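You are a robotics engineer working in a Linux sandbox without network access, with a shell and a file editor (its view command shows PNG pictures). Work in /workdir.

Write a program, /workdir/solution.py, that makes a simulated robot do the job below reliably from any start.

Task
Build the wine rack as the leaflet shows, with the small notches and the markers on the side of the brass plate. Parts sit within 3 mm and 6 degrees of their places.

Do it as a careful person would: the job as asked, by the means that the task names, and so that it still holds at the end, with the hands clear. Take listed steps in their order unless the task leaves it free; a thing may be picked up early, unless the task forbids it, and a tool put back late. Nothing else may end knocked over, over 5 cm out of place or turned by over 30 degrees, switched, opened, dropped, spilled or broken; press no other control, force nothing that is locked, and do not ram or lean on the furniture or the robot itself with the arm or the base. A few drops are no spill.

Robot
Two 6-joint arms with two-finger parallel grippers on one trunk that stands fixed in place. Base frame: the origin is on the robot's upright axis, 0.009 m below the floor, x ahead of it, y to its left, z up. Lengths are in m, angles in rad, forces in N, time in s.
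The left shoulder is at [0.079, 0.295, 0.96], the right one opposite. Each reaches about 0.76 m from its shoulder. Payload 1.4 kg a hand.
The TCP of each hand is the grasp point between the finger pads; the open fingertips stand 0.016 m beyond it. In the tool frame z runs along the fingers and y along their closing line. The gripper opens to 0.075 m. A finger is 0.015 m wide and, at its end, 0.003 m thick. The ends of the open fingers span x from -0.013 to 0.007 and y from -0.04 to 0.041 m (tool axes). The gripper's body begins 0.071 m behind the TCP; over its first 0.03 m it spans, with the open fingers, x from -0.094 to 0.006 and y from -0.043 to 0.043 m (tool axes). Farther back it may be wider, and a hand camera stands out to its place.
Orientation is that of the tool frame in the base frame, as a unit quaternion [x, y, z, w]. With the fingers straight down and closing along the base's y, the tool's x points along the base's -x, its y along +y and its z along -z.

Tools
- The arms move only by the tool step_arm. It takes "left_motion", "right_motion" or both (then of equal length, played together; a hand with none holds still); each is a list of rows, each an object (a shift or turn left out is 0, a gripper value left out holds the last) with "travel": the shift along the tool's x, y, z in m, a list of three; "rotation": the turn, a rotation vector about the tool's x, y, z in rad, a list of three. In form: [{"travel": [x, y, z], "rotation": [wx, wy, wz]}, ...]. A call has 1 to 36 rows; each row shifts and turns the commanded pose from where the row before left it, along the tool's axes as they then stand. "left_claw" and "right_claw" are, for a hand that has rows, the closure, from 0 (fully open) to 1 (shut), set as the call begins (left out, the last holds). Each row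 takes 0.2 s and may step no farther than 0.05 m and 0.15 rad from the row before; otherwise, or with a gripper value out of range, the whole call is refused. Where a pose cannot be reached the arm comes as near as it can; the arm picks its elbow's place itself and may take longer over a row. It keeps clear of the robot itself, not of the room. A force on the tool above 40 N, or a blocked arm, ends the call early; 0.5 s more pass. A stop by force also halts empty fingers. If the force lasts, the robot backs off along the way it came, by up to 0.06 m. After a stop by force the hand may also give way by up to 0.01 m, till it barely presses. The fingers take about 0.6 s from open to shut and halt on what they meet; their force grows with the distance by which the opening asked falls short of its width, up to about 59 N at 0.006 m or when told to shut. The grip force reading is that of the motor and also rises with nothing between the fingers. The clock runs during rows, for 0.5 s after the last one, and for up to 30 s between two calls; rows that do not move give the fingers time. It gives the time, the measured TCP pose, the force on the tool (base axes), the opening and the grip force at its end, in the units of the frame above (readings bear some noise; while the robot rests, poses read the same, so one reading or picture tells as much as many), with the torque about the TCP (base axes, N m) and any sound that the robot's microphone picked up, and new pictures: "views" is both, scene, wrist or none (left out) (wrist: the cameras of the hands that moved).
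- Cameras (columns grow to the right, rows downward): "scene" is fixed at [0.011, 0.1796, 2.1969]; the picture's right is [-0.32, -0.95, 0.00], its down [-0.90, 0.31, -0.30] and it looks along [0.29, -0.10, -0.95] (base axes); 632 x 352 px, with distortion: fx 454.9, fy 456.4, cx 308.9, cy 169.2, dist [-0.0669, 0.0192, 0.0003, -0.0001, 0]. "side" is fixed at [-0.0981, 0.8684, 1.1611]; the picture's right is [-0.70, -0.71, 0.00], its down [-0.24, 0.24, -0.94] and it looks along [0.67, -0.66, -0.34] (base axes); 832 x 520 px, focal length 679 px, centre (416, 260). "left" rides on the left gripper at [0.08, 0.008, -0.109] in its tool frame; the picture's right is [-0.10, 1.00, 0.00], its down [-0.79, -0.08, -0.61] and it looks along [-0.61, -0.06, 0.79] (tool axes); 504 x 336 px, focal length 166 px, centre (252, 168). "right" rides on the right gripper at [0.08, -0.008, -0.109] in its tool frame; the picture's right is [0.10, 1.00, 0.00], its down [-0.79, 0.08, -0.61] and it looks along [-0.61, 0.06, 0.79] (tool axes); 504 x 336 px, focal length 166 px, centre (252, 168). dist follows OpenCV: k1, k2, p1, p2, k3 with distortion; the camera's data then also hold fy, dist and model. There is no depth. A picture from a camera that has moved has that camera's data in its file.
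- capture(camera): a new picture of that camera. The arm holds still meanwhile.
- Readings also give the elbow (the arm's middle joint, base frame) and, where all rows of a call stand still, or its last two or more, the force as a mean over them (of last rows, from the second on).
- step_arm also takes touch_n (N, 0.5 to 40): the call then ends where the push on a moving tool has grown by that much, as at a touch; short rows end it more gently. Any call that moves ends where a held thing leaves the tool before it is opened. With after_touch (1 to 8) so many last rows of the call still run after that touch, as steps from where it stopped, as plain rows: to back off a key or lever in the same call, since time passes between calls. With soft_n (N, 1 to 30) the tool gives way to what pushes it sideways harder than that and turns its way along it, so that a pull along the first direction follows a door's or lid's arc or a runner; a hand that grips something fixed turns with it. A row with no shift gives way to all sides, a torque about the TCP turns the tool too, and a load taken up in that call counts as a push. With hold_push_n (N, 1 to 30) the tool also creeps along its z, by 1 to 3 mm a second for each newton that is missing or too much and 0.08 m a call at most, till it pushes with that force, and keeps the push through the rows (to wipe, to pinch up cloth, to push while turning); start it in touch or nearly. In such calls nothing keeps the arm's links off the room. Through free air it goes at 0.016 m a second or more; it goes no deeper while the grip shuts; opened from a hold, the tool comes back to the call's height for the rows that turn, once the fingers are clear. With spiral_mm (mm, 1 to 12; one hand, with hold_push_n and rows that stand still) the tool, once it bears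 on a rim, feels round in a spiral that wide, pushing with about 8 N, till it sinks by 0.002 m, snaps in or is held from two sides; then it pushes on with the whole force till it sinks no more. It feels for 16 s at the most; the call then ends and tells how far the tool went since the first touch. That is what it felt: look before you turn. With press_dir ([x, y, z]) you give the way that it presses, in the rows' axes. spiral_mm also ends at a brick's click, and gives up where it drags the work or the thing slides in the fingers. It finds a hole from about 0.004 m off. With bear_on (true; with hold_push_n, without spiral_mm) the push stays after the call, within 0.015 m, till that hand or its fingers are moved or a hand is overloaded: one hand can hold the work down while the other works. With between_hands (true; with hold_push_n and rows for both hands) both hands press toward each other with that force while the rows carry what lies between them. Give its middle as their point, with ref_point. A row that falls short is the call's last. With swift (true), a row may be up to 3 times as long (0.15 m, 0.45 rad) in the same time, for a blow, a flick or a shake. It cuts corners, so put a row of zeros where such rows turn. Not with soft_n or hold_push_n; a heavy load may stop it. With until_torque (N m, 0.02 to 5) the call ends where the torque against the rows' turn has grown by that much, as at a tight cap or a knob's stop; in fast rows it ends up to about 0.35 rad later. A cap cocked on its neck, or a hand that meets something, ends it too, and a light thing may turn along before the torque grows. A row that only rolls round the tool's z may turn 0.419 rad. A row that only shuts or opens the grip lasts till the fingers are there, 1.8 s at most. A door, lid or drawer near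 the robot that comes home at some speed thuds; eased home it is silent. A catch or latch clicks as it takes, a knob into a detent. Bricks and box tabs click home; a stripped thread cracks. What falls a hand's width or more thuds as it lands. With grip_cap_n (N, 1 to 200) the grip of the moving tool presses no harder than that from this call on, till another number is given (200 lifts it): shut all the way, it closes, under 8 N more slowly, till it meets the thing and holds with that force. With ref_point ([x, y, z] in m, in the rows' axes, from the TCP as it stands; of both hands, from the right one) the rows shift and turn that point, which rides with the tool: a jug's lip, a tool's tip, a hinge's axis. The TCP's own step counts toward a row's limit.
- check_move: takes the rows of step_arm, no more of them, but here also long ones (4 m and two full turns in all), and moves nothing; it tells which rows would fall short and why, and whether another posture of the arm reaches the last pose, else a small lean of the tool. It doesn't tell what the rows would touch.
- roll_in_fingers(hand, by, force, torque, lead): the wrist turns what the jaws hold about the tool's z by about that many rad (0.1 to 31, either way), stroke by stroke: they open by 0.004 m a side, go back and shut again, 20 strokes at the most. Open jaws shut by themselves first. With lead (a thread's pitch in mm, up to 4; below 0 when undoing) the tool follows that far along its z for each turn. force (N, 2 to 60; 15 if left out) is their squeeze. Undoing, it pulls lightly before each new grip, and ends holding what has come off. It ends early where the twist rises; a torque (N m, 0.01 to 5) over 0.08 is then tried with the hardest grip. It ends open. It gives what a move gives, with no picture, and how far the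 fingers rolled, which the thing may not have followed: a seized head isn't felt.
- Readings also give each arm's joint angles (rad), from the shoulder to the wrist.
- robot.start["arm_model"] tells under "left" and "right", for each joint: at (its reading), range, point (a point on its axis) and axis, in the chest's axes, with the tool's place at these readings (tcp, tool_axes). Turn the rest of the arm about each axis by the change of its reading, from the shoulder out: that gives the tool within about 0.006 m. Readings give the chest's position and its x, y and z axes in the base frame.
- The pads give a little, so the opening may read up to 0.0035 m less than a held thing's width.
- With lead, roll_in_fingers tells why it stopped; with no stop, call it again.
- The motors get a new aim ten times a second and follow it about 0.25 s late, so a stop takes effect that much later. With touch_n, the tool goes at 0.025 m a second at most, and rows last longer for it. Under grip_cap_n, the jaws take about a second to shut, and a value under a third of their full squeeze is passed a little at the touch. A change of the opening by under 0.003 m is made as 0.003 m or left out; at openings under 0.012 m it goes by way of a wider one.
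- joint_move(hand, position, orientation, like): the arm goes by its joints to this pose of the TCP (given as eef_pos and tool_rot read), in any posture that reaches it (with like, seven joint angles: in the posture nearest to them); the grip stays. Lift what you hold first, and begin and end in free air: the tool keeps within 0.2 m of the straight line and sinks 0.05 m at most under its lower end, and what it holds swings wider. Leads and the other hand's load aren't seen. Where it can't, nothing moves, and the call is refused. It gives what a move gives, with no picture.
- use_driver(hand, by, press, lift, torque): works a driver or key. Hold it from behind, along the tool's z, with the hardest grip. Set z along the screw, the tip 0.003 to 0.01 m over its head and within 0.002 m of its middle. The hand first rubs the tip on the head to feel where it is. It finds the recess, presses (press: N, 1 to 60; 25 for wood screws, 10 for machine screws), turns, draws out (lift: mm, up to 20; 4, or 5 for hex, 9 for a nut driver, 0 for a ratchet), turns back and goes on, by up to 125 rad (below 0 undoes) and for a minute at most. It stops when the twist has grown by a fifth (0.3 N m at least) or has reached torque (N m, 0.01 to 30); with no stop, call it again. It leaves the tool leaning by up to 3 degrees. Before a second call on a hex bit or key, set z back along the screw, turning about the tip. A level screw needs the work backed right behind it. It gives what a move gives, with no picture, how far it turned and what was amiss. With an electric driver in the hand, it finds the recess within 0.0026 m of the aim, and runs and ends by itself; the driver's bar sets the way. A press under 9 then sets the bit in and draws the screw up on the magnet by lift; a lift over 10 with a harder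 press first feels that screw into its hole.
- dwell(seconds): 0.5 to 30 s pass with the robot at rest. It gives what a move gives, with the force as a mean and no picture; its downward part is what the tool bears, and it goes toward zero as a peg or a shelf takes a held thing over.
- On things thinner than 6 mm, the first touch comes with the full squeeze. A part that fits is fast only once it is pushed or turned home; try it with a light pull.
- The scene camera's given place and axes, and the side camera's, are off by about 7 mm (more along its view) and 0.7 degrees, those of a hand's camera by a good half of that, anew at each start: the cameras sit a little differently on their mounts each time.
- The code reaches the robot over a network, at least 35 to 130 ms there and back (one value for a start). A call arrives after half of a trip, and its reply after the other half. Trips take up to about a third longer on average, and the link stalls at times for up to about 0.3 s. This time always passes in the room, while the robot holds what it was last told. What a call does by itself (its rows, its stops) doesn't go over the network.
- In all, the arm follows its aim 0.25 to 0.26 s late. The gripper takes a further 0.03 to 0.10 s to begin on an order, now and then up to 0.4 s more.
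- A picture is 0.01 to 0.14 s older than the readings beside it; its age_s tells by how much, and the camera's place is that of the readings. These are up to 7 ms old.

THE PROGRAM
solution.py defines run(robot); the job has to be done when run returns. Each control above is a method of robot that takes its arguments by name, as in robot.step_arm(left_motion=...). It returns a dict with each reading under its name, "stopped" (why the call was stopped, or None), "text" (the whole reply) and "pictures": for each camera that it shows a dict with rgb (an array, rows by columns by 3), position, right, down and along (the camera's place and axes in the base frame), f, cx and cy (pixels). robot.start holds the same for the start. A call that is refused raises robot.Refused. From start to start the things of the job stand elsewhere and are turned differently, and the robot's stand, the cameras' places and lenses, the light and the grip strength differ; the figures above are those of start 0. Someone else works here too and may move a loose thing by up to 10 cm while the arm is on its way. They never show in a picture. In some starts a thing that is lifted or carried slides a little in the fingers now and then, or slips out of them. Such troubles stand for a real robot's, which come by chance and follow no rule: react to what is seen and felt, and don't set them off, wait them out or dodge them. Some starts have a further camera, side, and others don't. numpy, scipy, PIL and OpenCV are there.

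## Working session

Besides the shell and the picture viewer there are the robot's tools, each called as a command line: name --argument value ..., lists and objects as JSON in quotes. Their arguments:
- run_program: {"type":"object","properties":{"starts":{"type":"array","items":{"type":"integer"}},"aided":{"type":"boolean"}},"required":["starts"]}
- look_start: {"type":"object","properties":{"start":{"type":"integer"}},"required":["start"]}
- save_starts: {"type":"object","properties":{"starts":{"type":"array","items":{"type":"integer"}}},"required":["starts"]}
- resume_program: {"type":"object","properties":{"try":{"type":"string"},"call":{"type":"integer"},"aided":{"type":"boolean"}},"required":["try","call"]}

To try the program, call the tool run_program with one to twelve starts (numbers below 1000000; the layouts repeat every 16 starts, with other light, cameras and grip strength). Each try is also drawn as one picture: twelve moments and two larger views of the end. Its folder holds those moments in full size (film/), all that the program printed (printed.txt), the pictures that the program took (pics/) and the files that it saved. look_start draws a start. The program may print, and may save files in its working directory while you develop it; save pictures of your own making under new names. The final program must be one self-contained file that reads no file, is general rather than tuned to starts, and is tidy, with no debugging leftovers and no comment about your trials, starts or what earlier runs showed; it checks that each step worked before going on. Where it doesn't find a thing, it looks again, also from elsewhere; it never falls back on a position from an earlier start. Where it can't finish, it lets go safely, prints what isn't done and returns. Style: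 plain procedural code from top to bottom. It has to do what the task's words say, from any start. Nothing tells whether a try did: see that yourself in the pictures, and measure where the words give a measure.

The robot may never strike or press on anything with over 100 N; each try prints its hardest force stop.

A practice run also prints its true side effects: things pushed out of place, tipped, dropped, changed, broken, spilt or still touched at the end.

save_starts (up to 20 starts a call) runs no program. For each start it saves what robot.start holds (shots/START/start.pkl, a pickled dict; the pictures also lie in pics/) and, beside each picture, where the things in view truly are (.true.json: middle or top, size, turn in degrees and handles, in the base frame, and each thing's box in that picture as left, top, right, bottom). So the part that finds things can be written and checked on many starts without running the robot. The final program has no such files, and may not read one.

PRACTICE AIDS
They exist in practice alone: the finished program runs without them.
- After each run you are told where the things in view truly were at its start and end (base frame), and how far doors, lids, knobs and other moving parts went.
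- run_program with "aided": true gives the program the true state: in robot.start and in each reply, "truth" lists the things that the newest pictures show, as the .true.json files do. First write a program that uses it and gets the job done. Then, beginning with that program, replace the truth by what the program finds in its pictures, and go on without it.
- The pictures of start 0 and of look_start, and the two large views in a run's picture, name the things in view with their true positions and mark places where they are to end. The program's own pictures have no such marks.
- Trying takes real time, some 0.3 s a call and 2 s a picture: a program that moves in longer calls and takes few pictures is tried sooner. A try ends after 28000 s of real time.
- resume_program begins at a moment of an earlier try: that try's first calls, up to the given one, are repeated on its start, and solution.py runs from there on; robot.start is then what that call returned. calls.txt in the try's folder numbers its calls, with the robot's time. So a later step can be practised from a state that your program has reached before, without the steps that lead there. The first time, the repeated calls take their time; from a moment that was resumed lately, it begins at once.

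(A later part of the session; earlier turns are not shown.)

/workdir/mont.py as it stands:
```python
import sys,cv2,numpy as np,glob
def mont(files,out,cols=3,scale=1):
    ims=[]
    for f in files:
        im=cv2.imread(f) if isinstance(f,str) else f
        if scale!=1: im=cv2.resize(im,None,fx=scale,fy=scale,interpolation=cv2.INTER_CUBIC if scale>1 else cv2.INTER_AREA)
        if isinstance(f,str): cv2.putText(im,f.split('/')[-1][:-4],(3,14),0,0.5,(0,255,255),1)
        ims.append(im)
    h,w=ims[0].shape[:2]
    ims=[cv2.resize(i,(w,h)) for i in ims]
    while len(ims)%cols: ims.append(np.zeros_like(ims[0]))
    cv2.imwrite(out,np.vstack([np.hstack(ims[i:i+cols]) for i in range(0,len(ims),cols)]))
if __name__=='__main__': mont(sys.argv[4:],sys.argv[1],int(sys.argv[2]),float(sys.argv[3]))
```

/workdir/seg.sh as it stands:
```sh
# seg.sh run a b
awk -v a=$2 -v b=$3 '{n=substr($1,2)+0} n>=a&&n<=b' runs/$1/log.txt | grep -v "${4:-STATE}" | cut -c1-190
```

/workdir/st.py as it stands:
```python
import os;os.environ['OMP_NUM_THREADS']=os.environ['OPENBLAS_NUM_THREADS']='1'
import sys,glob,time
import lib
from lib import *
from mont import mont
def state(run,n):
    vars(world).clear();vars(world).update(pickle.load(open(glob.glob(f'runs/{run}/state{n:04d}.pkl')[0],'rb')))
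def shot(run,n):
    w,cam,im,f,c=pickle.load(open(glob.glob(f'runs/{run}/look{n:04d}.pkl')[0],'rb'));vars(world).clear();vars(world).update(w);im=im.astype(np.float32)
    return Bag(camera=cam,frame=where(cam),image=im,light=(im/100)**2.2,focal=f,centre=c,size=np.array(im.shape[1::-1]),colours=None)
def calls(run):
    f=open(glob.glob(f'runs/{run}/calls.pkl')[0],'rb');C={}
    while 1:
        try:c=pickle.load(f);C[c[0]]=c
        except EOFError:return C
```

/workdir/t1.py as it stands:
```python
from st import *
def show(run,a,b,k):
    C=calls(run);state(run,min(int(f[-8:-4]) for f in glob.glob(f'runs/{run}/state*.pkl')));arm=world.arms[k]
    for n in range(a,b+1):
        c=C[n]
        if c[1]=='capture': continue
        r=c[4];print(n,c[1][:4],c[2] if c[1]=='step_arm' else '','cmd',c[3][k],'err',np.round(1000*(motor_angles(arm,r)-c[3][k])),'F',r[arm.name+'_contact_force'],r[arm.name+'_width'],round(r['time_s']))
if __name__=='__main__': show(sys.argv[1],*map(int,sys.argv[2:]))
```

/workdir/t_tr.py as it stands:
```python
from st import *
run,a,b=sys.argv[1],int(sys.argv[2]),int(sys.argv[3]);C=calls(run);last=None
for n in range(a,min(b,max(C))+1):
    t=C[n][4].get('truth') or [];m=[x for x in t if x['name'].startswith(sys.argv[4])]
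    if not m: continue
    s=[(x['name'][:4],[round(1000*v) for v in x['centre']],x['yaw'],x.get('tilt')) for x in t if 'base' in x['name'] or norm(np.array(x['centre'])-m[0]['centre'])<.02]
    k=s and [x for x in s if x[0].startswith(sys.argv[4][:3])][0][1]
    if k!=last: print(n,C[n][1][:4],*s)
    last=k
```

run_program --starts '[32,33,35,37,41,47]' --aided true

```text
start 32: the program ran to its end; ended at 721 s after 292 calls; force stops 0; side effects: wr tag0 on the floor; picture: runs/020_start32/film.png
truly, at the start (base frame, m): wine rack base middle [0.563, 0.139, 0.766], turned -81.0 degrees; bottle rail middle [0.493, 0.308, 0.775], turned 9.0 degrees; neck rail middle [0.577, -0.042, 0.775], turned 6.0 degrees; red wine marker middle [0.33, 0.141, 0.762], turned -107.0 degrees; rack post middle [0.374, 0.216, 0.784], turned -124.0 degrees; rack post middle [0.275, 0.529, 0.784], turned 115.0 degrees; rack post middle [0.344, 0.552, 0.784], turned -137.0 degrees; rack post middle [0.301, 0.462, 0.784], turned 34.0 degrees; bottle rail middle [0.443, 0.347, 0.775], turned 10.0 degrees; neck rail middle [0.584, -0.105, 0.775], turned 4.0 degrees; green wine marker middle [0.401, 0.146, 0.762], turned -153.0 degrees; rack post middle [0.375, -0.069, 0.784], turned -14.0 degrees; rack post middle [0.522, -0.278, 0.784], turned -45.0 degrees; rack post middle [0.382, -0.213, 0.784], turned 139.0 degrees; rack post middle [0.692, -0.237, 0.784], turned -66.0 degrees; bottle rail middle [0.462, 0.429, 0.775], turned 24.0 degrees
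truly, at the end (base frame, m): 
cfg {'turns': 13, 'drops': ['rail', 'post', 'marker']} /workdir/runs/020_start32 2
Not mounted: neck rail, red marker, post, post, post, post, neck rail, bottle rail, green marker, post, post, post, post, neck rail, bottle rail, blue marker, top bar, top bar

start 33: the program ran to its end; ended at 772 s after 300 calls; force stops 0; side effects: none; picture: runs/020_start33/film.png
truly, at the start (base frame, m): wine rack base middle [0.582, 0.066, 0.762], turned -76.0 degrees; bottle rail middle [0.471, 0.229, 0.771], turned -166.0 degrees; neck rail middle [0.582, -0.142, 0.771], turned 5.0 degrees; red wine marker middle [0.397, -0.179, 0.759], turned 97.0 degrees; rack post middle [0.256, 0.404, 0.78], turned 91.0 degrees; rack post middle [0.322, 0.427, 0.78], turned 180.0 degrees; rack post middle [0.445, 0.01, 0.78], turned -123.0 degrees; rack post middle [0.4, -0.037, 0.78], turned 161.0 degrees; bottle rail middle [0.51, 0.3, 0.771], turned 3.0 degrees; neck rail middle [0.584, -0.22, 0.771], turned 10.0 degrees; green wine marker middle [0.34, -0.038, 0.759], turned 44.0 degrees; rack post middle [0.443, -0.086, 0.78], turned 60.0 degrees; rack post middle [0.418, -0.393, 0.78], turned 137.0 degrees; rack post middle [0.519, -0.362, 0.78], turned 175.0 degrees; rack post middle [0.38, -0.245, 0.78], turned 37.0 degrees; bottle rail middle [0.493, 0.359, 0.771], turned 9.0 degrees
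truly, at the end (base frame, m): wine rack base middle [0.396, 0.022, 0.762], turned -86.0 degrees; bottle rail middle [0.58, 0.499, 0.771], turned -120.0 degrees; neck rail middle [0.52, -0.469, 0.771], turned -6.0 degrees; red wine marker middle [0.397, -0.179, 0.759], turned 97.0 degrees; rack post middle [0.256, 0.404, 0.78], turned 91.0 degrees; rack post middle [0.322, 0.427, 0.78], turned 180.0 degrees; rack post middle [0.319, 0.263, 0.78], turned -173.0 degrees; rack post middle [0.401, -0.298, 0.78], turned 68.0 degrees; bottle rail middle [0.51, 0.3, 0.771], turned 3.0 degrees; neck rail middle [0.584, -0.22, 0.771], turned 10.0 degrees; green wine marker middle [0.276, 0.514, 0.76], turned 36.0 degrees; rack post middle [0.368, 0.565, 0.756], turned 40.0 degrees; rack post middle [0.418, -0.393, 0.78], turned 137.0 degrees; rack post middle [0.519, -0.362, 0.78], turned 175.0 degrees; rack post middle [0.38, -0.245, 0.78], turned 37.0 degrees; bottle rail middle [0.493, 0.359, 0.771], turned 9.0 degrees
cfg {'turns': 13, 'drops': ['rail', 'post', 'marker']} /workdir/runs/020_start33 2
Not mounted: neck rail, bottle rail, red marker, post, post, post, post, neck rail, bottle rail, green marker, post, post, post, post, neck rail, bottle rail, blue marker, top bar, top bar

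start 35: the program ran to its end; ended at 1069 s after 455 calls; force stops 0; side effects: wr tag1 on the floor; picture: runs/020_start35/film.png
truly, at the start (base frame, m): wine rack base middle [0.521, 0.021, 0.749], turned -84.0 degrees; bottle rail middle [0.485, 0.209, 0.758], turned -1.0 degrees; neck rail middle [0.53, -0.146, 0.758], turned 2.0 degrees; red wine marker middle [0.324, 0.164, 0.745], turned -44.0 degrees; rack post middle [0.442, 0.333, 0.767], turned 21.0 degrees; rack post middle [0.284, 0.346, 0.767], turned 92.0 degrees; rack post middle [0.413, 0.538, 0.767], turned 48.0 degrees; rack post middle [0.37, 0.378, 0.767], turned 140.0 degrees; bottle rail middle [0.475, 0.281, 0.758], turned 0.0 degrees; neck rail middle [0.447, -0.217, 0.758], turned 9.0 degrees; green wine marker middle [0.364, -0.032, 0.745], turned 55.0 degrees; rack post middle [0.322, -0.31, 0.767], turned 125.0 degrees; rack post middle [0.299, 0.101, 0.767], turned 67.0 degrees; rack post middle [0.313, -0.086, 0.767], turned 97.0 degrees; rack post middle [0.314, -0.41, 0.767], turned 124.0 degrees; bottle rail middle [0.591, 0.388, 0.758], turned 12.0 degrees
truly, at the end (base frame, m): wine rack base middle [0.383, 0.001, 0.749], turned -59.0 degrees; bottle rail middle [0.452, 0.042, 0.78], turned -59.0 degrees; neck rail middle [0.468, -0.407, 0.758], turned 37.0 degrees; red wine marker middle [0.314, -0.039, 0.781], turned -59.0 degrees; rack post middle [0.442, 0.333, 0.767], turned 21.0 degrees; rack post middle [0.284, 0.346, 0.767], turned 92.0 degrees; rack post middle [0.413, 0.538, 0.767], turned 48.0 degrees; rack post middle [0.37, 0.378, 0.767], turned 140.0 degrees; bottle rail middle [0.475, 0.281, 0.758], turned 0.0 degrees; neck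 rail middle [0.447, -0.217, 0.758], turned 9.0 degrees; green wine marker middle [0.188, -0.68, 0.005], turned -129.0 degrees; rack post middle [0.322, -0.31, 0.767], turned 125.0 degrees; rack post middle [0.438, -0.043, 0.765], turned -174.0 degrees; rack post middle [0.507, -0.051, 0.829], turned 65.0 degrees; rack post middle [0.314, -0.41, 0.767], turned 124.0 degrees; bottle rail middle [0.591, 0.388, 0.758], turned 12.0 degrees
cfg {'turns': 13, 'drops': ['rail', 'post', 'marker']} /workdir/runs/020_start35 2
Not mounted: post, post, post, neck rail, bottle rail, green marker, post, post, post, post, neck rail, bottle rail, blue marker, top bar, top bar

start 37: the program ran to its end; ended at 768 s after 358 calls; force stops 0; side effects: none; picture: runs/020_start37/film.png
truly, at the start (base frame, m): wine rack base middle [0.477, -0.022, 0.748], turned -98.0 degrees; bottle rail middle [0.495, 0.174, 0.757], turned -10.0 degrees; neck rail middle [0.428, -0.205, 0.757], turned -6.0 degrees; red wine marker middle [0.335, 0.342, 0.745], turned 116.0 degrees; rack post middle [0.291, -0.102, 0.766], turned 179.0 degrees; rack post middle [0.478, 0.408, 0.766], turned 141.0 degrees; rack post middle [0.414, 0.365, 0.766], turned 129.0 degrees; rack post middle [0.292, 0.261, 0.766], turned 94.0 degrees; bottle rail middle [0.617, 0.209, 0.757], turned 168.0 degrees; neck rail middle [0.418, -0.275, 0.757], turned -6.0 degrees; green wine marker middle [0.296, 0.045, 0.745], turned -82.0 degrees; rack post middle [0.23, -0.111, 0.766], turned -20.0 degrees; rack post middle [0.349, 0.092, 0.766], turned -172.0 degrees; rack post middle [0.419, -0.376, 0.766], turned 15.0 degrees; rack post middle [0.202, -0.331, 0.766], turned 151.0 degrees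; bottle rail middle [0.581, 0.298, 0.757], turned -18.0 degrees
truly, at the end (base frame, m): 
cfg {'turns': 13, 'drops': ['rail', 'post', 'marker']} /workdir/runs/020_start37 2
Not mounted: post, post, post, neck rail, bottle rail, green marker, post, post, post, post, neck rail, bottle rail, blue marker, top bar, top bar

start 41: the program ran to its end; ended at 663 s after 266 calls; force stops 0; side effects: none; picture: runs/020_start41/film.png
truly, at the start (base frame, m): wine rack base middle [0.456, 0.001, 0.756], turned -101.0 degrees; bottle rail middle [0.492, 0.187, 0.765], turned -12.0 degrees; neck rail middle [0.473, -0.203, 0.765], turned -2.0 degrees; red wine marker middle [0.25, 0.076, 0.753], turned -112.0 degrees; rack post middle [0.269, 0.224, 0.774], turned -59.0 degrees; rack post middle [0.306, 0.176, 0.774], turned -110.0 degrees; rack post middle [0.292, -0.033, 0.774], turned 53.0 degrees; rack post middle [0.364, 0.428, 0.774], turned 13.0 degrees; bottle rail middle [0.539, 0.268, 0.765], turned -19.0 degrees; neck rail middle [0.353, -0.261, 0.765], turned 169.0 degrees; green wine marker middle [0.234, -0.059, 0.753], turned 79.0 degrees; rack post middle [0.318, -0.43, 0.774], turned 168.0 degrees; rack post middle [0.316, 0.031, 0.774], turned 105.0 degrees; rack post middle [0.237, -0.004, 0.774], turned 103.0 degrees; rack post middle [0.22, -0.309, 0.774], turned -121.0 degrees; bottle rail middle [0.312, 0.448, 0.765], turned 83.0 degrees
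truly, at the end (base frame, m): wine rack base middle [0.319, -0.028, 0.756], turned -96.0 degrees; bottle rail middle [0.492, 0.187, 0.765], turned -12.0 degrees; neck rail middle [0.474, -0.522, 0.765], turned 6.0 degrees; red wine marker middle [0.494, 0.334, 0.756], turned -173.0 degrees; rack post middle [0.269, 0.224, 0.774], turned -59.0 degrees; rack post middle [0.306, 0.176, 0.774], turned -110.0 degrees; rack post middle [0.529, -0.284, 0.774], turned -6.0 degrees; rack post middle [0.364, 0.428, 0.774], turned 13.0 degrees; bottle rail middle [0.539, 0.268, 0.765], turned -19.0 degrees; neck rail middle [0.353, -0.261, 0.765], turned 169.0 degrees; green wine marker middle [0.3, -0.493, 0.753], turned -112.0 degrees; rack post middle [0.318, -0.43, 0.774], turned 168.0 degrees; rack post middle [0.399, 0.234, 0.75], turned -92.0 degrees; rack post middle [0.356, 0.327, 0.774], turned 168.0 degrees; rack post middle [0.22, -0.309, 0.774], turned -121.0 degrees; bottle rail middle [0.312, 0.448, 0.765], turned 83.0 degrees
cfg {'turns': 13, 'drops': ['rail', 'post', 'marker']} /workdir/runs/020_start41 2
Not mounted: neck rail, bottle rail, red marker, post, post, post, post, neck rail, bottle rail, green marker, post, post, post, post, neck rail, bottle rail, blue marker, top bar, top bar

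start 47: the program ran to its end; ended at 759 s after 313 calls; force stops 0; side effects: none; picture: runs/020_start47/film.png
truly, at the start (base frame, m): wine rack base middle [0.484, 0.152, 0.767], turned -83.0 degrees; bottle rail middle [0.419, 0.344, 0.776], turned 4.0 degrees; neck rail middle [0.44, -0.044, 0.776], turned -5.0 degrees; red wine marker middle [0.297, 0.208, 0.764], turned 110.0 degrees; rack post middle [0.227, 0.142, 0.785], turned 94.0 degrees; rack post middle [0.247, 0.473, 0.785], turned -77.0 degrees; rack post middle [0.374, 0.608, 0.785], turned -44.0 degrees; rack post middle [0.315, 0.392, 0.785], turned 172.0 degrees; bottle rail middle [0.478, 0.391, 0.776], turned 1.0 degrees; neck rail middle [0.445, -0.117, 0.776], turned 6.0 degrees; green wine marker middle [0.243, 0.399, 0.764], turned -16.0 degrees; rack post middle [0.28, 0.278, 0.785], turned -41.0 degrees; rack post middle [0.279, 0.011, 0.785], turned 157.0 degrees; rack post middle [0.354, -0.296, 0.785], turned -137.0 degrees; rack post middle [0.299, -0.3, 0.785], turned 57.0 degrees; bottle rail middle [0.422, 0.442, 0.776], turned -1.0 degrees
truly, at the end (base frame, m): wine rack base middle [0.318, 0.077, 0.767], turned -86.0 degrees; bottle rail middle [0.419, 0.344, 0.776], turned 4.0 degrees; neck rail middle [0.559, -0.251, 0.776], turned 48.0 degrees; red wine marker middle [0.306, 0.639, 0.764], turned 164.0 degrees; rack post middle [0.353, 0.574, 0.761], turned 1.0 degrees; rack post middle [0.247, 0.473, 0.785], turned -77.0 degrees; rack post middle [0.374, 0.608, 0.785], turned -44.0 degrees; rack post middle [0.315, 0.392, 0.785], turned 172.0 degrees; bottle rail middle [0.478, 0.391, 0.776], turned 1.0 degrees; neck rail middle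 [0.589, -0.338, 0.776], turned 30.0 degrees; green wine marker middle [0.243, 0.399, 0.764], turned -16.0 degrees; rack post middle [0.28, 0.278, 0.785], turned -41.0 degrees; rack post middle [0.499, -0.129, 0.785], turned 121.0 degrees; rack post middle [0.354, -0.296, 0.785], turned -137.0 degrees; rack post middle [0.299, -0.3, 0.785], turned 57.0 degrees; bottle rail middle [0.397, 0.083, 0.798], turned -85.0 degrees
cfg {'turns': 13, 'drops': ['rail', 'post', 'marker']} /workdir/runs/020_start47 2
Not mounted: red marker, post, post, post, post, neck rail, bottle rail, green marker, post, post, post, post, neck rail, bottle rail, blue marker, top bar, top bar
```

```bash
cd /workdir && for s in 32 33 35 37 41 47; do echo == $s; grep -E "MOVE|THROWN|FAILED|STOPPED|SEEK|SOUGHT|ASIDE|RAKE|NO ROUTE|EXC|HINDERED|LOWERED" runs/020_start$s/log.txt | grep -v STOPPED | sed -E 's/ +/ /g; s/(\.[0-9][0-9])[0-9]+/\1/g' | cut -c1-70 | tr '\n' ' '; echo; done
```

```text
== 32
[36] MOVE neck3 right table 5.85 [ 0.64 -0.32 0.74] [56] THROWN neck3 [ 0.63 -0.31 0.83] [56] FAILED neck3 [56] SEEK neck3 False [65] SOUGHT neck3 True [ 0.63 -0.28 0.75 0.35 2.03 2.03] [65] MOVE neck4 left table 8.17 [0.46 0.55 0.74] [84] HINDERED 1 0.01 [84] FAILED neck4 [86] ASIDE neck4 [92] HINDERED 2 0.00 [94] ASIDE neck4 [107] MOVE post14 right table 4.79 [ 0.54 -0.37 0.74] [127] THROWN post14 [ 0.54 -0.36 0.84] [127] FAILED post14 [127] SEEK post14 False [136] SOUGHT post14 True [ 0.55 -0.36 0.75 1.06 1.41 1.41] [136] MOVE post15 left table 4.20 [0.31 0.26 0.74] [158] MOVE red18 left table 5.07 [0.36 0.48 0.74] [178] THROWN red18 [0.46 0.19 0.85] [178] FAILED red18 [178] SEEK red18 False [187] SOUGHT red18 True [0.42 0.19 0.77 0.79 3.04 0. ] [187] MOVE gree19 left table 5.30 [0.38 0.5 0.74] [209]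 MOVE blue20 left table 5.31 [0.28 0.4 0.74] [261] MOVE bott6 left slot 1.26 [0.50 0.08 0.76] 
== 33
[36] MOVE post14 right table 4.65 [ 0.39 -0.33 0.74] [56] THROWN post14 [0.52 0.10 0.87] [56] FAILED post14 [56] SEEK post14 False [68] SOUGHT post14 True [0.53 0.10 0.78 0.30 1.67 1.11] [68] MOVE post14 left table 31.06 [0.39 0.54 0.75] [90] MOVE post15 right table 4.63 [ 0.4 -0.3 0.74] [114] MOVE post16 left table 4.73 [0.32 0.26 0.74] [136] MOVE bott4 left table 5.46 [0.58 0.51 0.74] [154] THROWN bott4 [0.57 0.50 0.82] [154] FAILED bott4 [154] SEEK bott4 False [163] SOUGHT bott4 True [ 0.58 0.49 0.74 -0. -0. -2.10] [163] MOVE gree19 left table 5.20 [0.3 0.34 0.74] [182] THROWN gree19 [0.63 0.16 0.85] [182] FAILED gree19 [182] SEEK gree19 False [191] SOUGHT gree19 True [0.66 0.16 0.76 1.01 1.47 1.47] [191] MOVE gree19 left table 31.21 [0.28 0.49 0.76] [220] MOVE blue20 left table 5.15 [0.3 0.34 0.74] [274] MOVE neck2 right table 4.92 [ 0.52 -0.47 0.74] 
== 35
[36] MOVE neck2 right table 4.92 [ 0.47 -0.39 0.73] [55] THROWN neck2 [ 0.46 -0.39 0.81] [55] FAILED neck2 [55] SEEK neck2 False [64] SOUGHT neck2 True [ 0.46 -0.40 0.72 0. 0. 0.65 ] [64] MOVE post13 left table 4.39 [0.27 0.22 0.72] [86] THROWN post13 [ 0.49 -0.06 0.85] [86] FAILED post13 [86] SEEK post13 False [122] SOUGHT post13 False [ 0.24 -0.14 0.82 0.05 2.05 1.92] [122] MOVE post14 right table 4.50 [ 0.41 -0.34 0.73] [147] MOVE gree19 right table 5.17 [ 0.3 -0.47 0.73] [167] THROWN gree19 [ 0.30 -0.47 0.80] [167] FAILED gree19 [167] SEEK gree19 False [198] SOUGHT gree19 False [ 0.30 -0.45 0.82 0.81 -0.80 0.81 ] [228] MOVE bott4 left slot 1.17 [0.46 0.03 0.75] [303] MOVE neck3 right slot 1.39 [ 0.31 -0.03 0.75] [333] MOVE red18 left slot 1.67 [ 0.31 -0.03 0.76] [388] FAILED red18 [388] MOVE red18 right slot 3.64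 [ 0.31 -0.03 0.76] [421] MOVE post14 right slot 0.95 [ 0.50 -0.04 0.79] 
== 37
[36] MOVE post12 right table 4.92 [ 0.29 -0.36 0.73] [55] THROWN post12 [ 0.29 -0.36 0.82] [55] FAILED post12 [55] SEEK post12 False [64] SOUGHT post12 True [ 0.31 -0.42 0.74 0.32 -2.05 -2.05] [64] MOVE post13 right table 4.68 [ 0.31 -0.47 0.73] [87] MOVE post17 left table 4.33 [0.4 0.28 0.73] [110] MOVE gree19 left table 4.88 [0.33 0.42 0.73] [130] THROWN gree19 [0.33 0.42 0.80] [130] FAILED gree19 [130] SEEK gree19 False [139] SOUGHT gree19 True [0.35 0.46 0.76 0.43 3.11 0. ] [170] MOVE bott5 left slot 1.2 [0.41 0.00 0.75] [203] MOVE neck2 right slot 1.07 [0.25 0.02 0.75] [237] MOVE red18 left slot 1.10 [0.25 0.02 0.76] [291] FAILED red18 [291] SEEK red18 True [294] MOVE red18 right slot 3.59 [0.25 0.02 0.76] [328] MOVE post17 left slot 0.82 [0.42 0.11 0.79] 
== 41
[36] MOVE post13 left table 4.64 [0.36 0.3 0.74] [57] THROWN post13 [0.35 0.29 0.83] [57] FAILED post13 [57] SEEK post13 False [69] SOUGHT post13 True [ 0.41 0.23 0.75 1.18 -1.24 -1.24] [69] MOVE post15 left table 5.09 [0.36 0.33 0.74] [91] MOVE post16 right table 4.80 [ 0.53 -0.28 0.74] [114] MOVE red18 left table 5.51 [0.46 0.37 0.73] [134] THROWN red18 [0.46 0.36 0.81] [134] FAILED red18 [134] SEEK red18 False [143] SOUGHT red18 True [ 0.50 0.33 0.75 -2.21 0.01 2.21] [143] MOVE gree19 right table 5.32 [ 0.3 -0.49 0.73] [167] MOVE blue20 right table 5.15 [ 0.38 -0.48 0.73] [198] SEEK base0 True [234] MOVE neck2 right table 4.58 [ 0.5 -0.47 0.74] [256] THROWN neck2 [ 0.49 -0.46 0.82] [256] FAILED neck2 [256] SEEK neck2 False [265] SOUGHT neck2 True [ 0.47 -0.52 0.74 -0. -0. -3.03] 
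== 47
[36] MOVE neck2 right table 4.88 [ 0.56 -0.24 0.74] [55] THROWN neck2 [ 0.55 -0.24 0.83] [55] FAILED neck2 [55] SEEK neck2 False [64] SOUGHT neck2 True [ 0.56 -0.25 0.74 -0. -0. -2.28] [64] MOVE post10 left table 4.87 [0.32 0.52 0.74] [84] THROWN post10 [0.32 0.52 0.84] [84] FAILED post10 [84] SEEK post10 False [97] SOUGHT post10 True [0.35 0.59 0.76 1.57 0.01 0.01] [97] MOVE neck4 right table 5.15 [ 0.59 -0.34 0.75] [121] MOVE post14 right table 4.56 [ 0.5 -0.13 0.75] [142] MOVE red18 left table 4.73 [0.25 0.54 0.75] [163] THROWN red18 [0.25 0.54 0.82] [163] FAILED red18 [163] SEEK red18 False [172] SOUGHT red18 True [0.34 0.49 0.77 2.96 1.04 0. ] [172] MOVE blue20 left table 5.33 [0.24 0.54 0.75] [226] MOVE bott7 left slot 1.72 [0.39 0.08 0.77] [255] MOVE neck3 right slot 1.02 [0.23 0.07 0.77] [288] MOVE red18 left table 42.37 [0.31 0.64 0.78] 
```

```bash
cd /workdir && python3 t_tr.py 020_start32 176 262 red | cut -c1-130 | head -8; grep detect runs/020_start32/log.txt | tail -3 | cut -c1-200; grep detect runs/020_start35/log.txt | awk -F'[][]' '$2>86 && $2<123' | cut -c1-150 | head -24; sh seg.sh 020_start32 74 107 | cut -c1-130; python3 t1.py 020_start32 78 93 0; for x in "37 237 294" "35 333 388"; do set -- $x; sh seg.sh 020_start$1 $2 $3 | grep -E "MOVE|nodded|check|MOUNTED|pressed|doubt" | cut -c1-110; done
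```

```text
249 step ('wine', [489, 86, 766], -74.0, 0) ('red ', [347, 169, 762], -74.0, 180)
[181] detect red marker 0.7203 0.7059 0 [ 0.418  0.179  0.764 -0.844  1.401  0.844] [0.62 0.57 0.45 0.49 0.56 0.55 0.55 0.61 0.36 0.41 0.38 0.52 0.66 0.57 0.66 0.57 0.39 0.54 0.39 0.54 0.64 0.63 0.63 
[184] detect red marker 0.6841 0.7551 0 [0.422 0.193 0.775 0.875 3.017 0.   ] [0.5  0.57 0.38 0.34 0.59 0.4  0.55 0.48 0.39 0.32 0.41 0.34 0.68 0.54 0.68 0.54 0.56 0.38 0.56 0.38 0.47 0.49 0.48 0.56 0
[187] detect red marker 0.6508 0.6177 0 [0.422 0.194 0.774 0.792 3.04  0.   ] [0.4  0.58 0.27 0.44 0.51 0.35 0.56 0.41 0.22 0.13 0.17 0.13 0.65 0.37 0.65 0.37 0.57 0.25 0.57 0.25 0.43 0.45 0.52 0.42 0
[89] detect post 0.5341 0.5112 0 [ 0.551 -0.07   0.74   0.365  2.027  2.027] [ 0.3   0.18  0.53  0.43 -0.12 -0.12]
[92] detect post 0.4057 0.5334 0.025 [ 0.574 -0.017  0.763  1.467 -0.745  0.061] [0.32 0.25 0.45 0.41 0.41 0.26]
[96] detect post 0.3165 0.41 0.025 [ 0.558 -0.071  0.759 -0.607 -1.94  -2.173] [0.26 0.15 0.2  0.22 0.32 0.21]
[96] detect post 0.392 0.2537 0 [ 0.942 -0.19   0.729  0.     0.    -1.229] [0.39 0.18 0.21 0.12 0.22 0.23]
[96] detect post 0.4387 0.1804 0 [ 0.626 -0.045  0.741  1.212 -1.205 -1.205] [0.34 0.16 0.22 0.44 0.22 0.24]
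[96] detect post 0.3447 0.2466 0 [ 0.926 -0.188  0.729  0.     0.    -1.144] [0.34 0.11 0.2  0.23 0.2  0.25]
[96] detect post 0.1979 0.4939 0.025 [ 0.253 -0.117  0.807 -0.478  1.768  1.905] [0.22 0.1  0.23 0.22 0.2  0.2 ]
[99] detect post 0.1785 0.5185 0.025 [ 0.262 -0.103  0.822 -0.016 -0.153  0.119] [ 0.2   0.18  0.19  0.23 -0.02  0.03]
[99] detect post 0.2048 0.2601 0 [ 0.562 -0.036  0.729  0.     0.     2.76 ] [ 0.2   0.12  0.22  0.21 -0.01  0.05]
[99] detect post 0.3838 0.2394 0 [ 0.942 -0.19   0.729  0.     0.     1.476] [0.38 0.18 0.21 0.25 0.06 0.04]
[99] detect post 0.3944 0.257 0 [ 0.943 -0.19   0.729  0.     0.    -1.246] [ 0.39  0.1   0.24  0.1   0.05 -0.  ]
[99] detect post 0.3953 0.2555 0 [ 0.942 -0.19   0.729  0.     0.     1.117] [0.4  0.14 0.18 0.16 0.03 0.01]
[104] detect post 0.3366 0.1466 0 [ 0.548 -0.07   0.741  0.499  1.939  1.939] [0.19 0.15 0.34 0.33 0.02 0.05]
[104] detect post 0.2128 0.4956 0.025 [ 0.262 -0.102  0.82   0.011 -0.197 -0.319] [ 0.21 -0.02  0.04]
[104] detect post 0.3689 0.1006 0 [ 0.388 -0.249  0.729  0.     0.     1.253] [ 0.37  0.17 -0.02  0.04]
[104] detect post 0.1557 0.5328 0.025 [ 0.25   0.009  0.803 -0.301  0.217  3.064] [0.2  0.16 0.08 0.04]
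[104] detect post 0.1715 0.4949 0.025 [ 0.26  -0.113  0.815  0.007 -0.382 -1.674] [0.2  0.17 0.   0.04]
[107] detect post 0.2884 0.1079 0 [ 0.58  -0.02   0.741  1.535 -0.392 -0.392] [0.2  0.08 0.29 0.29 0.02 0.05]
[107] detect post 0.2649 0.1121 0 [ 0.58  -0.098  0.741  0.108 -2.171 -2.171] [0.2  0.12 0.15 0.26 0.05 0.03]
[107] detect post 0.1037 0.5361 0.025 [ 0.26  -0.108  0.818 -0.022  0.118  0.112] [ 0.2   0.1  -0.03  0.04]
[107] detect post 0.1544 0.4835 0.025 [ 0.261 -0.101  0.819  0.07  -0.119 -0.243] [0.19 0.15 0.02 0.04]
[107] detect post 0.1991 0.1861 0 [ 0.562 -0.039  0.729  0.     0.     2.794] [0.2  0.   0.05 0.04]
[110] detect post 0.13 0.5274 0.025 [ 0.26  -0.113  0.82  -0.353 -0.335 -2.883] [ 0.22  0.13  0.03 -0.01]
[110] detect post 0.2195 0.1533 0 [ 0.561 -0.041  0.729  0.     0.     2.729] [ 0.22 -0.   -0.01  0.04]
[75]    settle 2 [-2.  5.  2. -3. -2.  3.] [-1.  4.  1.  1.  0. -0.]
[76] grip neck4 0.0235
[79]    held neck4 s31 m0.80 t0.86 [-39.2   0.2  79.8] [-0.738 -0.    -0.675]
[82]    held neck4 s32 m0.83 t0.86 [-38.9   0.3  78.8] [-0.739 -0.001 -0.674]
[83]    settle 8.3 [ 2. 10.  5. 11. -6.  1.] [-1.  3.  1. -0. -0.  1.]
[84] HINDERED 1 0.01028
[84] FAILED neck4
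[86]    held neck4 s18 m0.77 t0.68 [-38.5   0.4  78.9] [-0.738 -0.002 -0.675]
[86] ASIDE neck4
[89]   doubt 0 ['post17 o2 s47 m0.15 t0.21']
[89]    held neck4 s38 m0.82 t0.84 [-39.9   0.5  78.7] [-0.727 -0.002 -0.687]
[90]    settle 9 [ 0. 11.  3. 17.  7.  1.] [0. 0. 0. 0. 0. 0.]
[91]    settle 8.4 [-4. 10.  6. 11. 12.  2.] [ 0.  6.  2. 10.  4.  0.]
[92] HINDERED 2 0.007517
[94]    held neck4 s30 m0.66 t0.86 [-40.7   0.6  78.6] [-0.721 -0.002 -0.693]
[94] ASIDE neck4
[97]    held neck4 s32 m0.72 t0.88 [-41.2   0.6  78.2] [-0.716 -0.002 -0.698]
[98]    settle 9.9 [-1. 10.  4. 19. -3. -1.] [0. 0. 0. 0. 0. 0.]
[99]    settle 9.1 [-2. 12. -0. 20. -2.  1.] [-0.  5.  2. 10. -2. -0.]
[100]    settle 6.9 [-1. 11.  1. 10. -1. -1.] [-1.  9.  2. 17. -2.  0.]
[101]    settle 6 [-3. 10.  1.  7.  1.  2.] [-1. 12.  3. 20. -3. -0.]
[102] down -1.623
[107] site [ 0.56   0.143  0.747  0.001 -0.    -1.41 ] [ 0.435  0.05   0.747  0.     0.    -1.148] 5.323 [0.7 0.9 0.7 0.5 0.6 0.6 
[107] here inf 3.182
[107] MOVE post14 right table 4.798 [ 0.54  -0.37   0.747]
78 dwel  cmd [-0.855  1.145 -0.819 -0.857  0.631  0.723] err [ -1.  21.   2.  26. -20.   5.] F [5.2, -6.5, -0.1] 0.0235 201
80 step {} cmd [ 0.445  0.279  0.809 -1.839  0.159  0.142] err [-3.  9.  7. 38.  0.  5.] F [0.1, -0.3, -0.7] 0.0235 210
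81 dwel  cmd [ 0.445  0.279  0.809 -1.839  0.159  0.142] err [-3.  9.  7. 38.  0.  5.] F [-0.2, -0.8, -0.3] 0.0235 211
83 step {} cmd [ 0.447  0.457  0.852 -2.064  0.167  0.135] err [ 1. 13.  6. 11. -6.  1.] F [0.0, -0.2, -2.4] 0.0235 216
84 step {} cmd [ 0.445  0.453  0.85  -2.073  0.167  0.136] err [-1. 11. 14. 24. -7. -0.] F [-2.1, -0.5, -2.3] 0.0235 218
85 dwel  cmd [ 0.445  0.453  0.85  -2.073  0.167  0.136] err [ 1. 10. 14. 24. -8.  0.] F [-1.8, -0.4, -1.3] 0.0235 219
87 step {} cmd [ 0.922  0.577  0.309 -1.552 -0.432 -0.459] err [ 2.  3. 12. 30. 12. -4.] F [-2.5, -2.1, 0.0] 0.0235 225
88 dwel  cmd [ 0.922  0.577  0.309 -1.552 -0.432 -0.459] err [ 2.  3. 12. 30. 12. -4.] F [-2.1, -2.5, -0.7] 0.0235 226
90 step {} cmd [ 0.917  0.701  0.329 -1.681 -0.426 -0.466] err [ 0. 11.  3. 17.  7.  1.] F [1.0, 0.7, -1.0] 0.0235 232
91 step {} cmd [ 0.917  0.696  0.327 -1.692 -0.43  -0.465] err [-4. 16.  8. 20. 16.  2.] F [1.3, 1.5, -2.3] 0.0235 235
92 step {} cmd [ 0.919  0.693  0.325 -1.696 -0.435 -0.466] err [-1. 20.  7. 25. 12.  1.] F [1.7, 0.5, -2.9] 0.0235 238
93 dwel  cmd [ 0.919  0.693  0.325 -1.696 -0.435 -0.466] err [-1. 20.  7. 25. 12.  1.] F [0.5, 1.7, -3.0] 0.0235 239
[237] MOUNTED neck2 [ 0.7  0.  -0.1] 0.8551
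[237] MOVE red18 left slot 1.109 [0.253 0.027 0.768]
[259] pressed 3 [  2.2   0.7  11.2  -1.2 -12.9  -3.4]
[270] nodded [-1.4  0.1  0.1  5.6  2.2 -1.2]
[280] nodded [-1.  -0.2  0.1  4.9  1.9 -0.3]
[285]   check [1.118 0.057 0.015] 16.82 0.7239
[288]   check [ 1.039 -0.013 -0.039] 44 0.8732
[291]   doubt 0 ['red18 o-1 s13 m0.43 t0.25']
[291]   doubt 1 ['red18 o0 s12 m0.60 t0.08']
[291]   doubt 2 ['red18 o-0 s13 m0.71 t0.21']
[291] MOUNTED red18 [ 1.  -0.1 -0. ] 0.4018
[294] MOVE red18 right slot 3.596 [0.253 0.027 0.768]
[333] MOUNTED neck3 [ 0.5 -0.  -0. ] 0.8024
[333] MOVE red18 left slot 1.678 [ 0.313 -0.038  0.767]
[356] pressed 3 [-13.1  -1.    4.3  -1.   54.    2.5]
[368] nodded [  8.9   0.2  -0.4   2.7 -25.9   1.2]
[377] nodded [ -1.1   0.1  -0.3   1.9 -17.   -1.3]
[382]   check [-1.442  0.327 -0.067] 17.38 0.8718
[385]   check [-1.458  0.301 -0.094] 16.25 0.7538
[388]   doubt 0 ['neck3 o10 s132 m0.78 t0.83']
[388] MOUNTED red18 [-1.8  0.2  0.1] 0.857
[388] MOVE red18 right slot 3.649 [ 0.313 -0.038  0.767]
```

```bash
cd /workdir && python3 mont.py v/a.jpg 3 0.6 runs/020_start35/look0092.jpg runs/020_start35/look0096.jpg runs/020_start35/look0099.jpg runs/020_start37/look0291.jpg runs/020_start32/look0184.jpg runs/020_start32/look0187.jpg
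```

```text
(no output)
```

```bash
cd /workdir && wc -l src/*.py && cat cfg.json && cat src/i_run.py
```

```text
   156 src/a_core.py
   137 src/b_shapes.py
   162 src/c_estimate.py
   374 src/d_vision.py
   218 src/e_find.py
   360 src/f_plan.py
   168 src/g_move.py
   316 src/h_act.py
   240 src/i_run.py
    74 src/z_debug.py
  2205 total
{"turns":13,"drops":["rail","post","marker"]}


# ---------------------------------------------------------------- the job

MOST_ACTIONS = 90
LOOKOUTS = [(30, .3, .03, 20, 0, 0), (5, .42, .05, 35, 0, 15), (0, .3, 0, 5, -10, -60), (-35, .4, .03, 30, 0, 0),
            (-50, .29, 0, 5, 15, 50)]


def look_round():
    """Finds the things, and turns the base's axes so that the brass plate is on their -y side."""
    for arm in world.arms:
        park(arm)
    shots = [photograph('scene')]
    for arm in world.arms:
        for lookout in LOOKOUTS:
            travel(arm, posture(arm, *lookout))
            shots.append(photograph(arm.name))
        park(arm)
    study(shots)
    for thing in world.things:
        thing.misses = 0 if thing.found else 2
    if not (world.base.found or seek(world.base)):
        raise RuntimeError('the base was not found')
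    votes = sum(brass_votes(view) for view in up_to_date([view for reply, view in shots]))
    for side in (-1, 1, -1, 1):
        if abs(votes) < 30:
            votes += sum(brass_votes(view) for view in look_at(plate_spots(side).mean(0), [], .001))
    debug('brass', votes)  #D
    if votes < 0:
        assume(world.base, world.table, where(world.base) @ turn(2, np.pi), .3)


def look_at(spot, earlier, size):
    """Views a spot from close by and from a new side. Gives the view in a list, which is empty if there is none."""
    options = []
    for arm in world.arms:
        angles = world.random.uniform([-1.3, -.3, -.8, -1.9, -.7, -1.6], [1.3, 1.1, .9, -.25, .7, 1.6], (4000, 6))
        cameras = chain(arm.parent.local, angles)[6] @ world.cameras[arm.name].local
        eyes, local = cameras[:, :3, 3], carry(inv(cameras), spot[None])[:, 0]
        costs = 12 * abs(norm(local, axis=1) - .17 - size) + 4 * norm(unit(local) - unit(Z - .35 * Y), axis=1)
        for view in earlier:
            costs += 2 * np.exp(-4 * norm(unit(eyes - spot) - unit(view.frame[:3, 3] - spot), axis=1) ** 2)
        best = np.argsort(costs + 9 * (table_margin(eyes) < -.08))[:60]
        for index in best[route_gaps(arm, angles[best]) > .035]:
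            ray = spot - eyes[index]
            if cast(found_things(), eyes[index], ray[None])[0][0] > 1 - size / norm(ray):
                options.append((costs[index], arm, angles[index]))
    for cost, arm, angles in sorted(options, key=lambda option: option[0])[:3]:
        if park(other_arm(arm)) and travel(arm, angles):
            return [look(arm.name)]
    return []


def least_seen_spot(views, near):
    spots = table_spots(.03, .01) + .012 * Z
    seen = sum(np.minimum(visible_pixels(view, spots, Z), 20) for view in up_to_date(views))
    return spots[(seen + 60 * norm(spots - near, axis=1) + 10 * world.random.random(len(spots))).argmin()]


def middle_of(thing):
    return carry(where(thing), thing.shape.middle)[0]


def seek(thing):
    """Looks again for a thing that did not show where it was expected, from above and from close by."""
    debug('SEEK', tag(thing), thing.found)  #D
    before, last_seen, size, views = where(thing), middle_of(thing), norm(thing.shape.high) / 2 + .015, []
    for attempt in range(2 if thing.found else 0):
        views += look_at(last_seen, views, size)
        if thing.shown > 10 and not thing.amiss:
            thing.misses = 0
            return True
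    thing.found, thing.slot = False, None
    for arm in world.arms:
        park(arm)
    views.append(look('scene'))
    spots = len(views[1:]) * [last_seen]
    for attempt in range(9):
        if detect(thing, views, thing is not world.base) and sum(norm(spot - middle_of(thing)) < .04 for spot in spots) > 1:
            break
        spots.append(middle_of(thing) if thing.found else least_seen_spot(views, last_seen))
        thing.found = False
        views += look_at(spots[-1], views, size)
    if thing is world.base and thing.found and where(thing)[:3, 0] @ before[:3, 0] < 0:
        assume(thing, world.table, where(thing) @ turn(2, np.pi), .5)
    thing.misses = 0
    debug('SOUGHT', tag(thing), thing.found, to_six(where(thing)))  #D
    return thing.found


def doubtful_things():
    """The things that views have failed to show, other than those that carry the rack."""
    return [thing for thing in world.things if thing.misses > 1 and not is_built_over(thing)]


def is_built_over(thing):
    done = max([part.slot.step for part in world.parts if part.slot], default=0)
    return thing.slot and done > thing.slot.step + (thing.kind in MARKERS)


def loose_parts():
    return [part for part in world.parts if part.found and not part.slot]


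def vacant_slots(kind=None):
    return [slot for slot in world.slots
            if kind in (None, slot.kind) and not any(part.slot is slot for part in world.parts)]


def due_step():
    return min([slot.step for slot in vacant_slots()], default=world.slots[-1].step + 1)


def jolted_markers():
    """A marker may creep along its rail while the next step's parts are pressed on, so it is checked after that."""
    return [part for part in world.parts
            if part.kind in MARKERS and part.slot and part.checked_at < due_step() == part.slot.step + 2]


def clear_away(parts):
    """Moves the first of these parts that can be moved to a free place."""
    for part in parts:
        slots = vacant_slots(part.kind)
        move = plan_move(part, slots[-4:], rack_before(slots[-1], world.site), must_rest=True)
        if move:
            carry_out(move)
            return True
    return False


def is_in_the_way(part, margin):
    """Whether the base would push a part, or the growing rack would shut it off."""
    if clearance(carry_balls(where(part), part.shape.balls), world.reserved) < margin:
        return True
    return picking_cost(part, blocks_of(fixtures() + [rack_bulk(part.kind)])) > 2 + picking_cost(part, blocks_of(fixtures()))


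def picking_cost(part, blocks):
    return holds_at(part, where(part)[None], blocks)[0].min()


def bring_base():
    """Does the next thing toward having the base in good reach, with room round it. Tells whether that is so."""
    world.site = choose_site()
    here, there = sum(.25 * slot_costs(slot, np.array([where(world.base), world.site])) ** 2 for slot in world.slots)
    debug('here', here, there)  #D
    settled = here < there + .8 + .4 * world.base.failures or world.base.failures > 6
    if settled:
        world.site = where(world.base)
    path = slide_path(where(world.base), world.site, 12)
    world.reserved = blocks_of([(world.base.shape, frame) for frame in path])
    margin = 0 if settled else min(.02 + .005 * world.base.failures, .035)
    if clear_away([part for part in loose_parts() if part.failures < 4 and is_in_the_way(part, margin)]):
        return False
    if not settled:
        slide_base(path)
        world.base.failures += 1
    return settled


def mount_next():
    """Does the next thing toward filling a slot of the current step, the farthest first."""
    world.site = where(world.base)
    world.reserved = blocks_of([(world.base.shape, world.site)])
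    if clear_away([part for part in loose_parts() if part.parent is world.table and part.failures < 6
                   and (abs(carry(inv(world.site), middle_of(part))[0]) < world.base.shape.high)[:2].all()]):
        return
    slots = [slot for slot in vacant_slots() if slot.step == due_step()]
    slot = max(slots, key=lambda slot: (world.site @ slot.local)[0, 3])
    parts = [part for part in loose_parts() if part.kind == slot.kind]
    for direct in (True, False):
        moves = [plan_move(part, [slot], obstacles(part), direct=direct) for part in parts]
        moves = [move for move in moves if move and (move.cost < 5 or not direct)]
        if moves:
            carry_out(min(moves, key=lambda move: move.cost + move.part.failures))
            world.caution = 1
            return
    if not (any(make_way_to(part) for part in parts)
            or any(seek(part) for part in world.parts if part.kind == slot.kind and not part.found)):
        if world.caution < .5:
            raise RuntimeError(f'no {slot.kind} can be brought to the rack')
        world.caution -= .3


def make_way_to(part):
    """Clears away a neighbour that keeps the hand from a part, or draws the part nearer."""
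    if picking_cost(part, obstacles(part)) < 3:
        return False
    if np.isinf(picking_cost(part, blocks_of(fixtures() + [rack_bulk()]))) and rake_in(part):
        return True
    others = [other for other in loose_parts() if other is not part and norm(middle_of(other) - middle_of(part)) < .2]
    others.sort(key=lambda other: norm(middle_of(other) - middle_of(part))
                - min(picking_cost(part, blocks_of(fixtures() + [(other.shape, where(other))])), 9))
    world.reserved = blocks_of([(world.base.shape, world.site), (Bag(blocks=[(pose(), (0, 0, .1, .15))]), pose(middle_of(part)))])
    return clear_away(others) or rake_in(part)


def build():
    for action in range(MOST_ACTIONS):
        if debug_save() > DBG.turns: break  #D
        holders = [arm for arm in world.arms if held_by(arm)]
        if holders:
            put_aside(holders[0])
        elif doubtful_things():
            seek(doubtful_things()[0])
        elif not (world.base.found or seek(world.base)):
            raise RuntimeError('the base was not found')
        elif jolted_markers():
            marker = jolted_markers()[0]
            debug('RECHECK', tag(marker))  #D
            loosen(marker, .3)
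            check_mounted(marker, marker.slot, [], .0023)
        elif vacant_slots():
            world.placed = any(part.slot for part in world.parts) or bring_base()
            if world.placed:
                mount_next()
        else:
            break


def prepare(robot):
    if DBG.resumed: return  #D
    set_up(robot)
    look_round()


def run(robot):
    robot = debug_start(robot)  #D
    try:
        prepare(robot)
        build()
    except RuntimeError as trouble:
        print('Stopped:', trouble)
    debug_save()  #D
    for arm in world.arms:
        if held_by(arm):
            put_aside(arm)
        park(arm)
    print('Not mounted: ' + ', '.join(slot.kind for slot in vacant_slots()) if vacant_slots() else 'The rack is built.')
```

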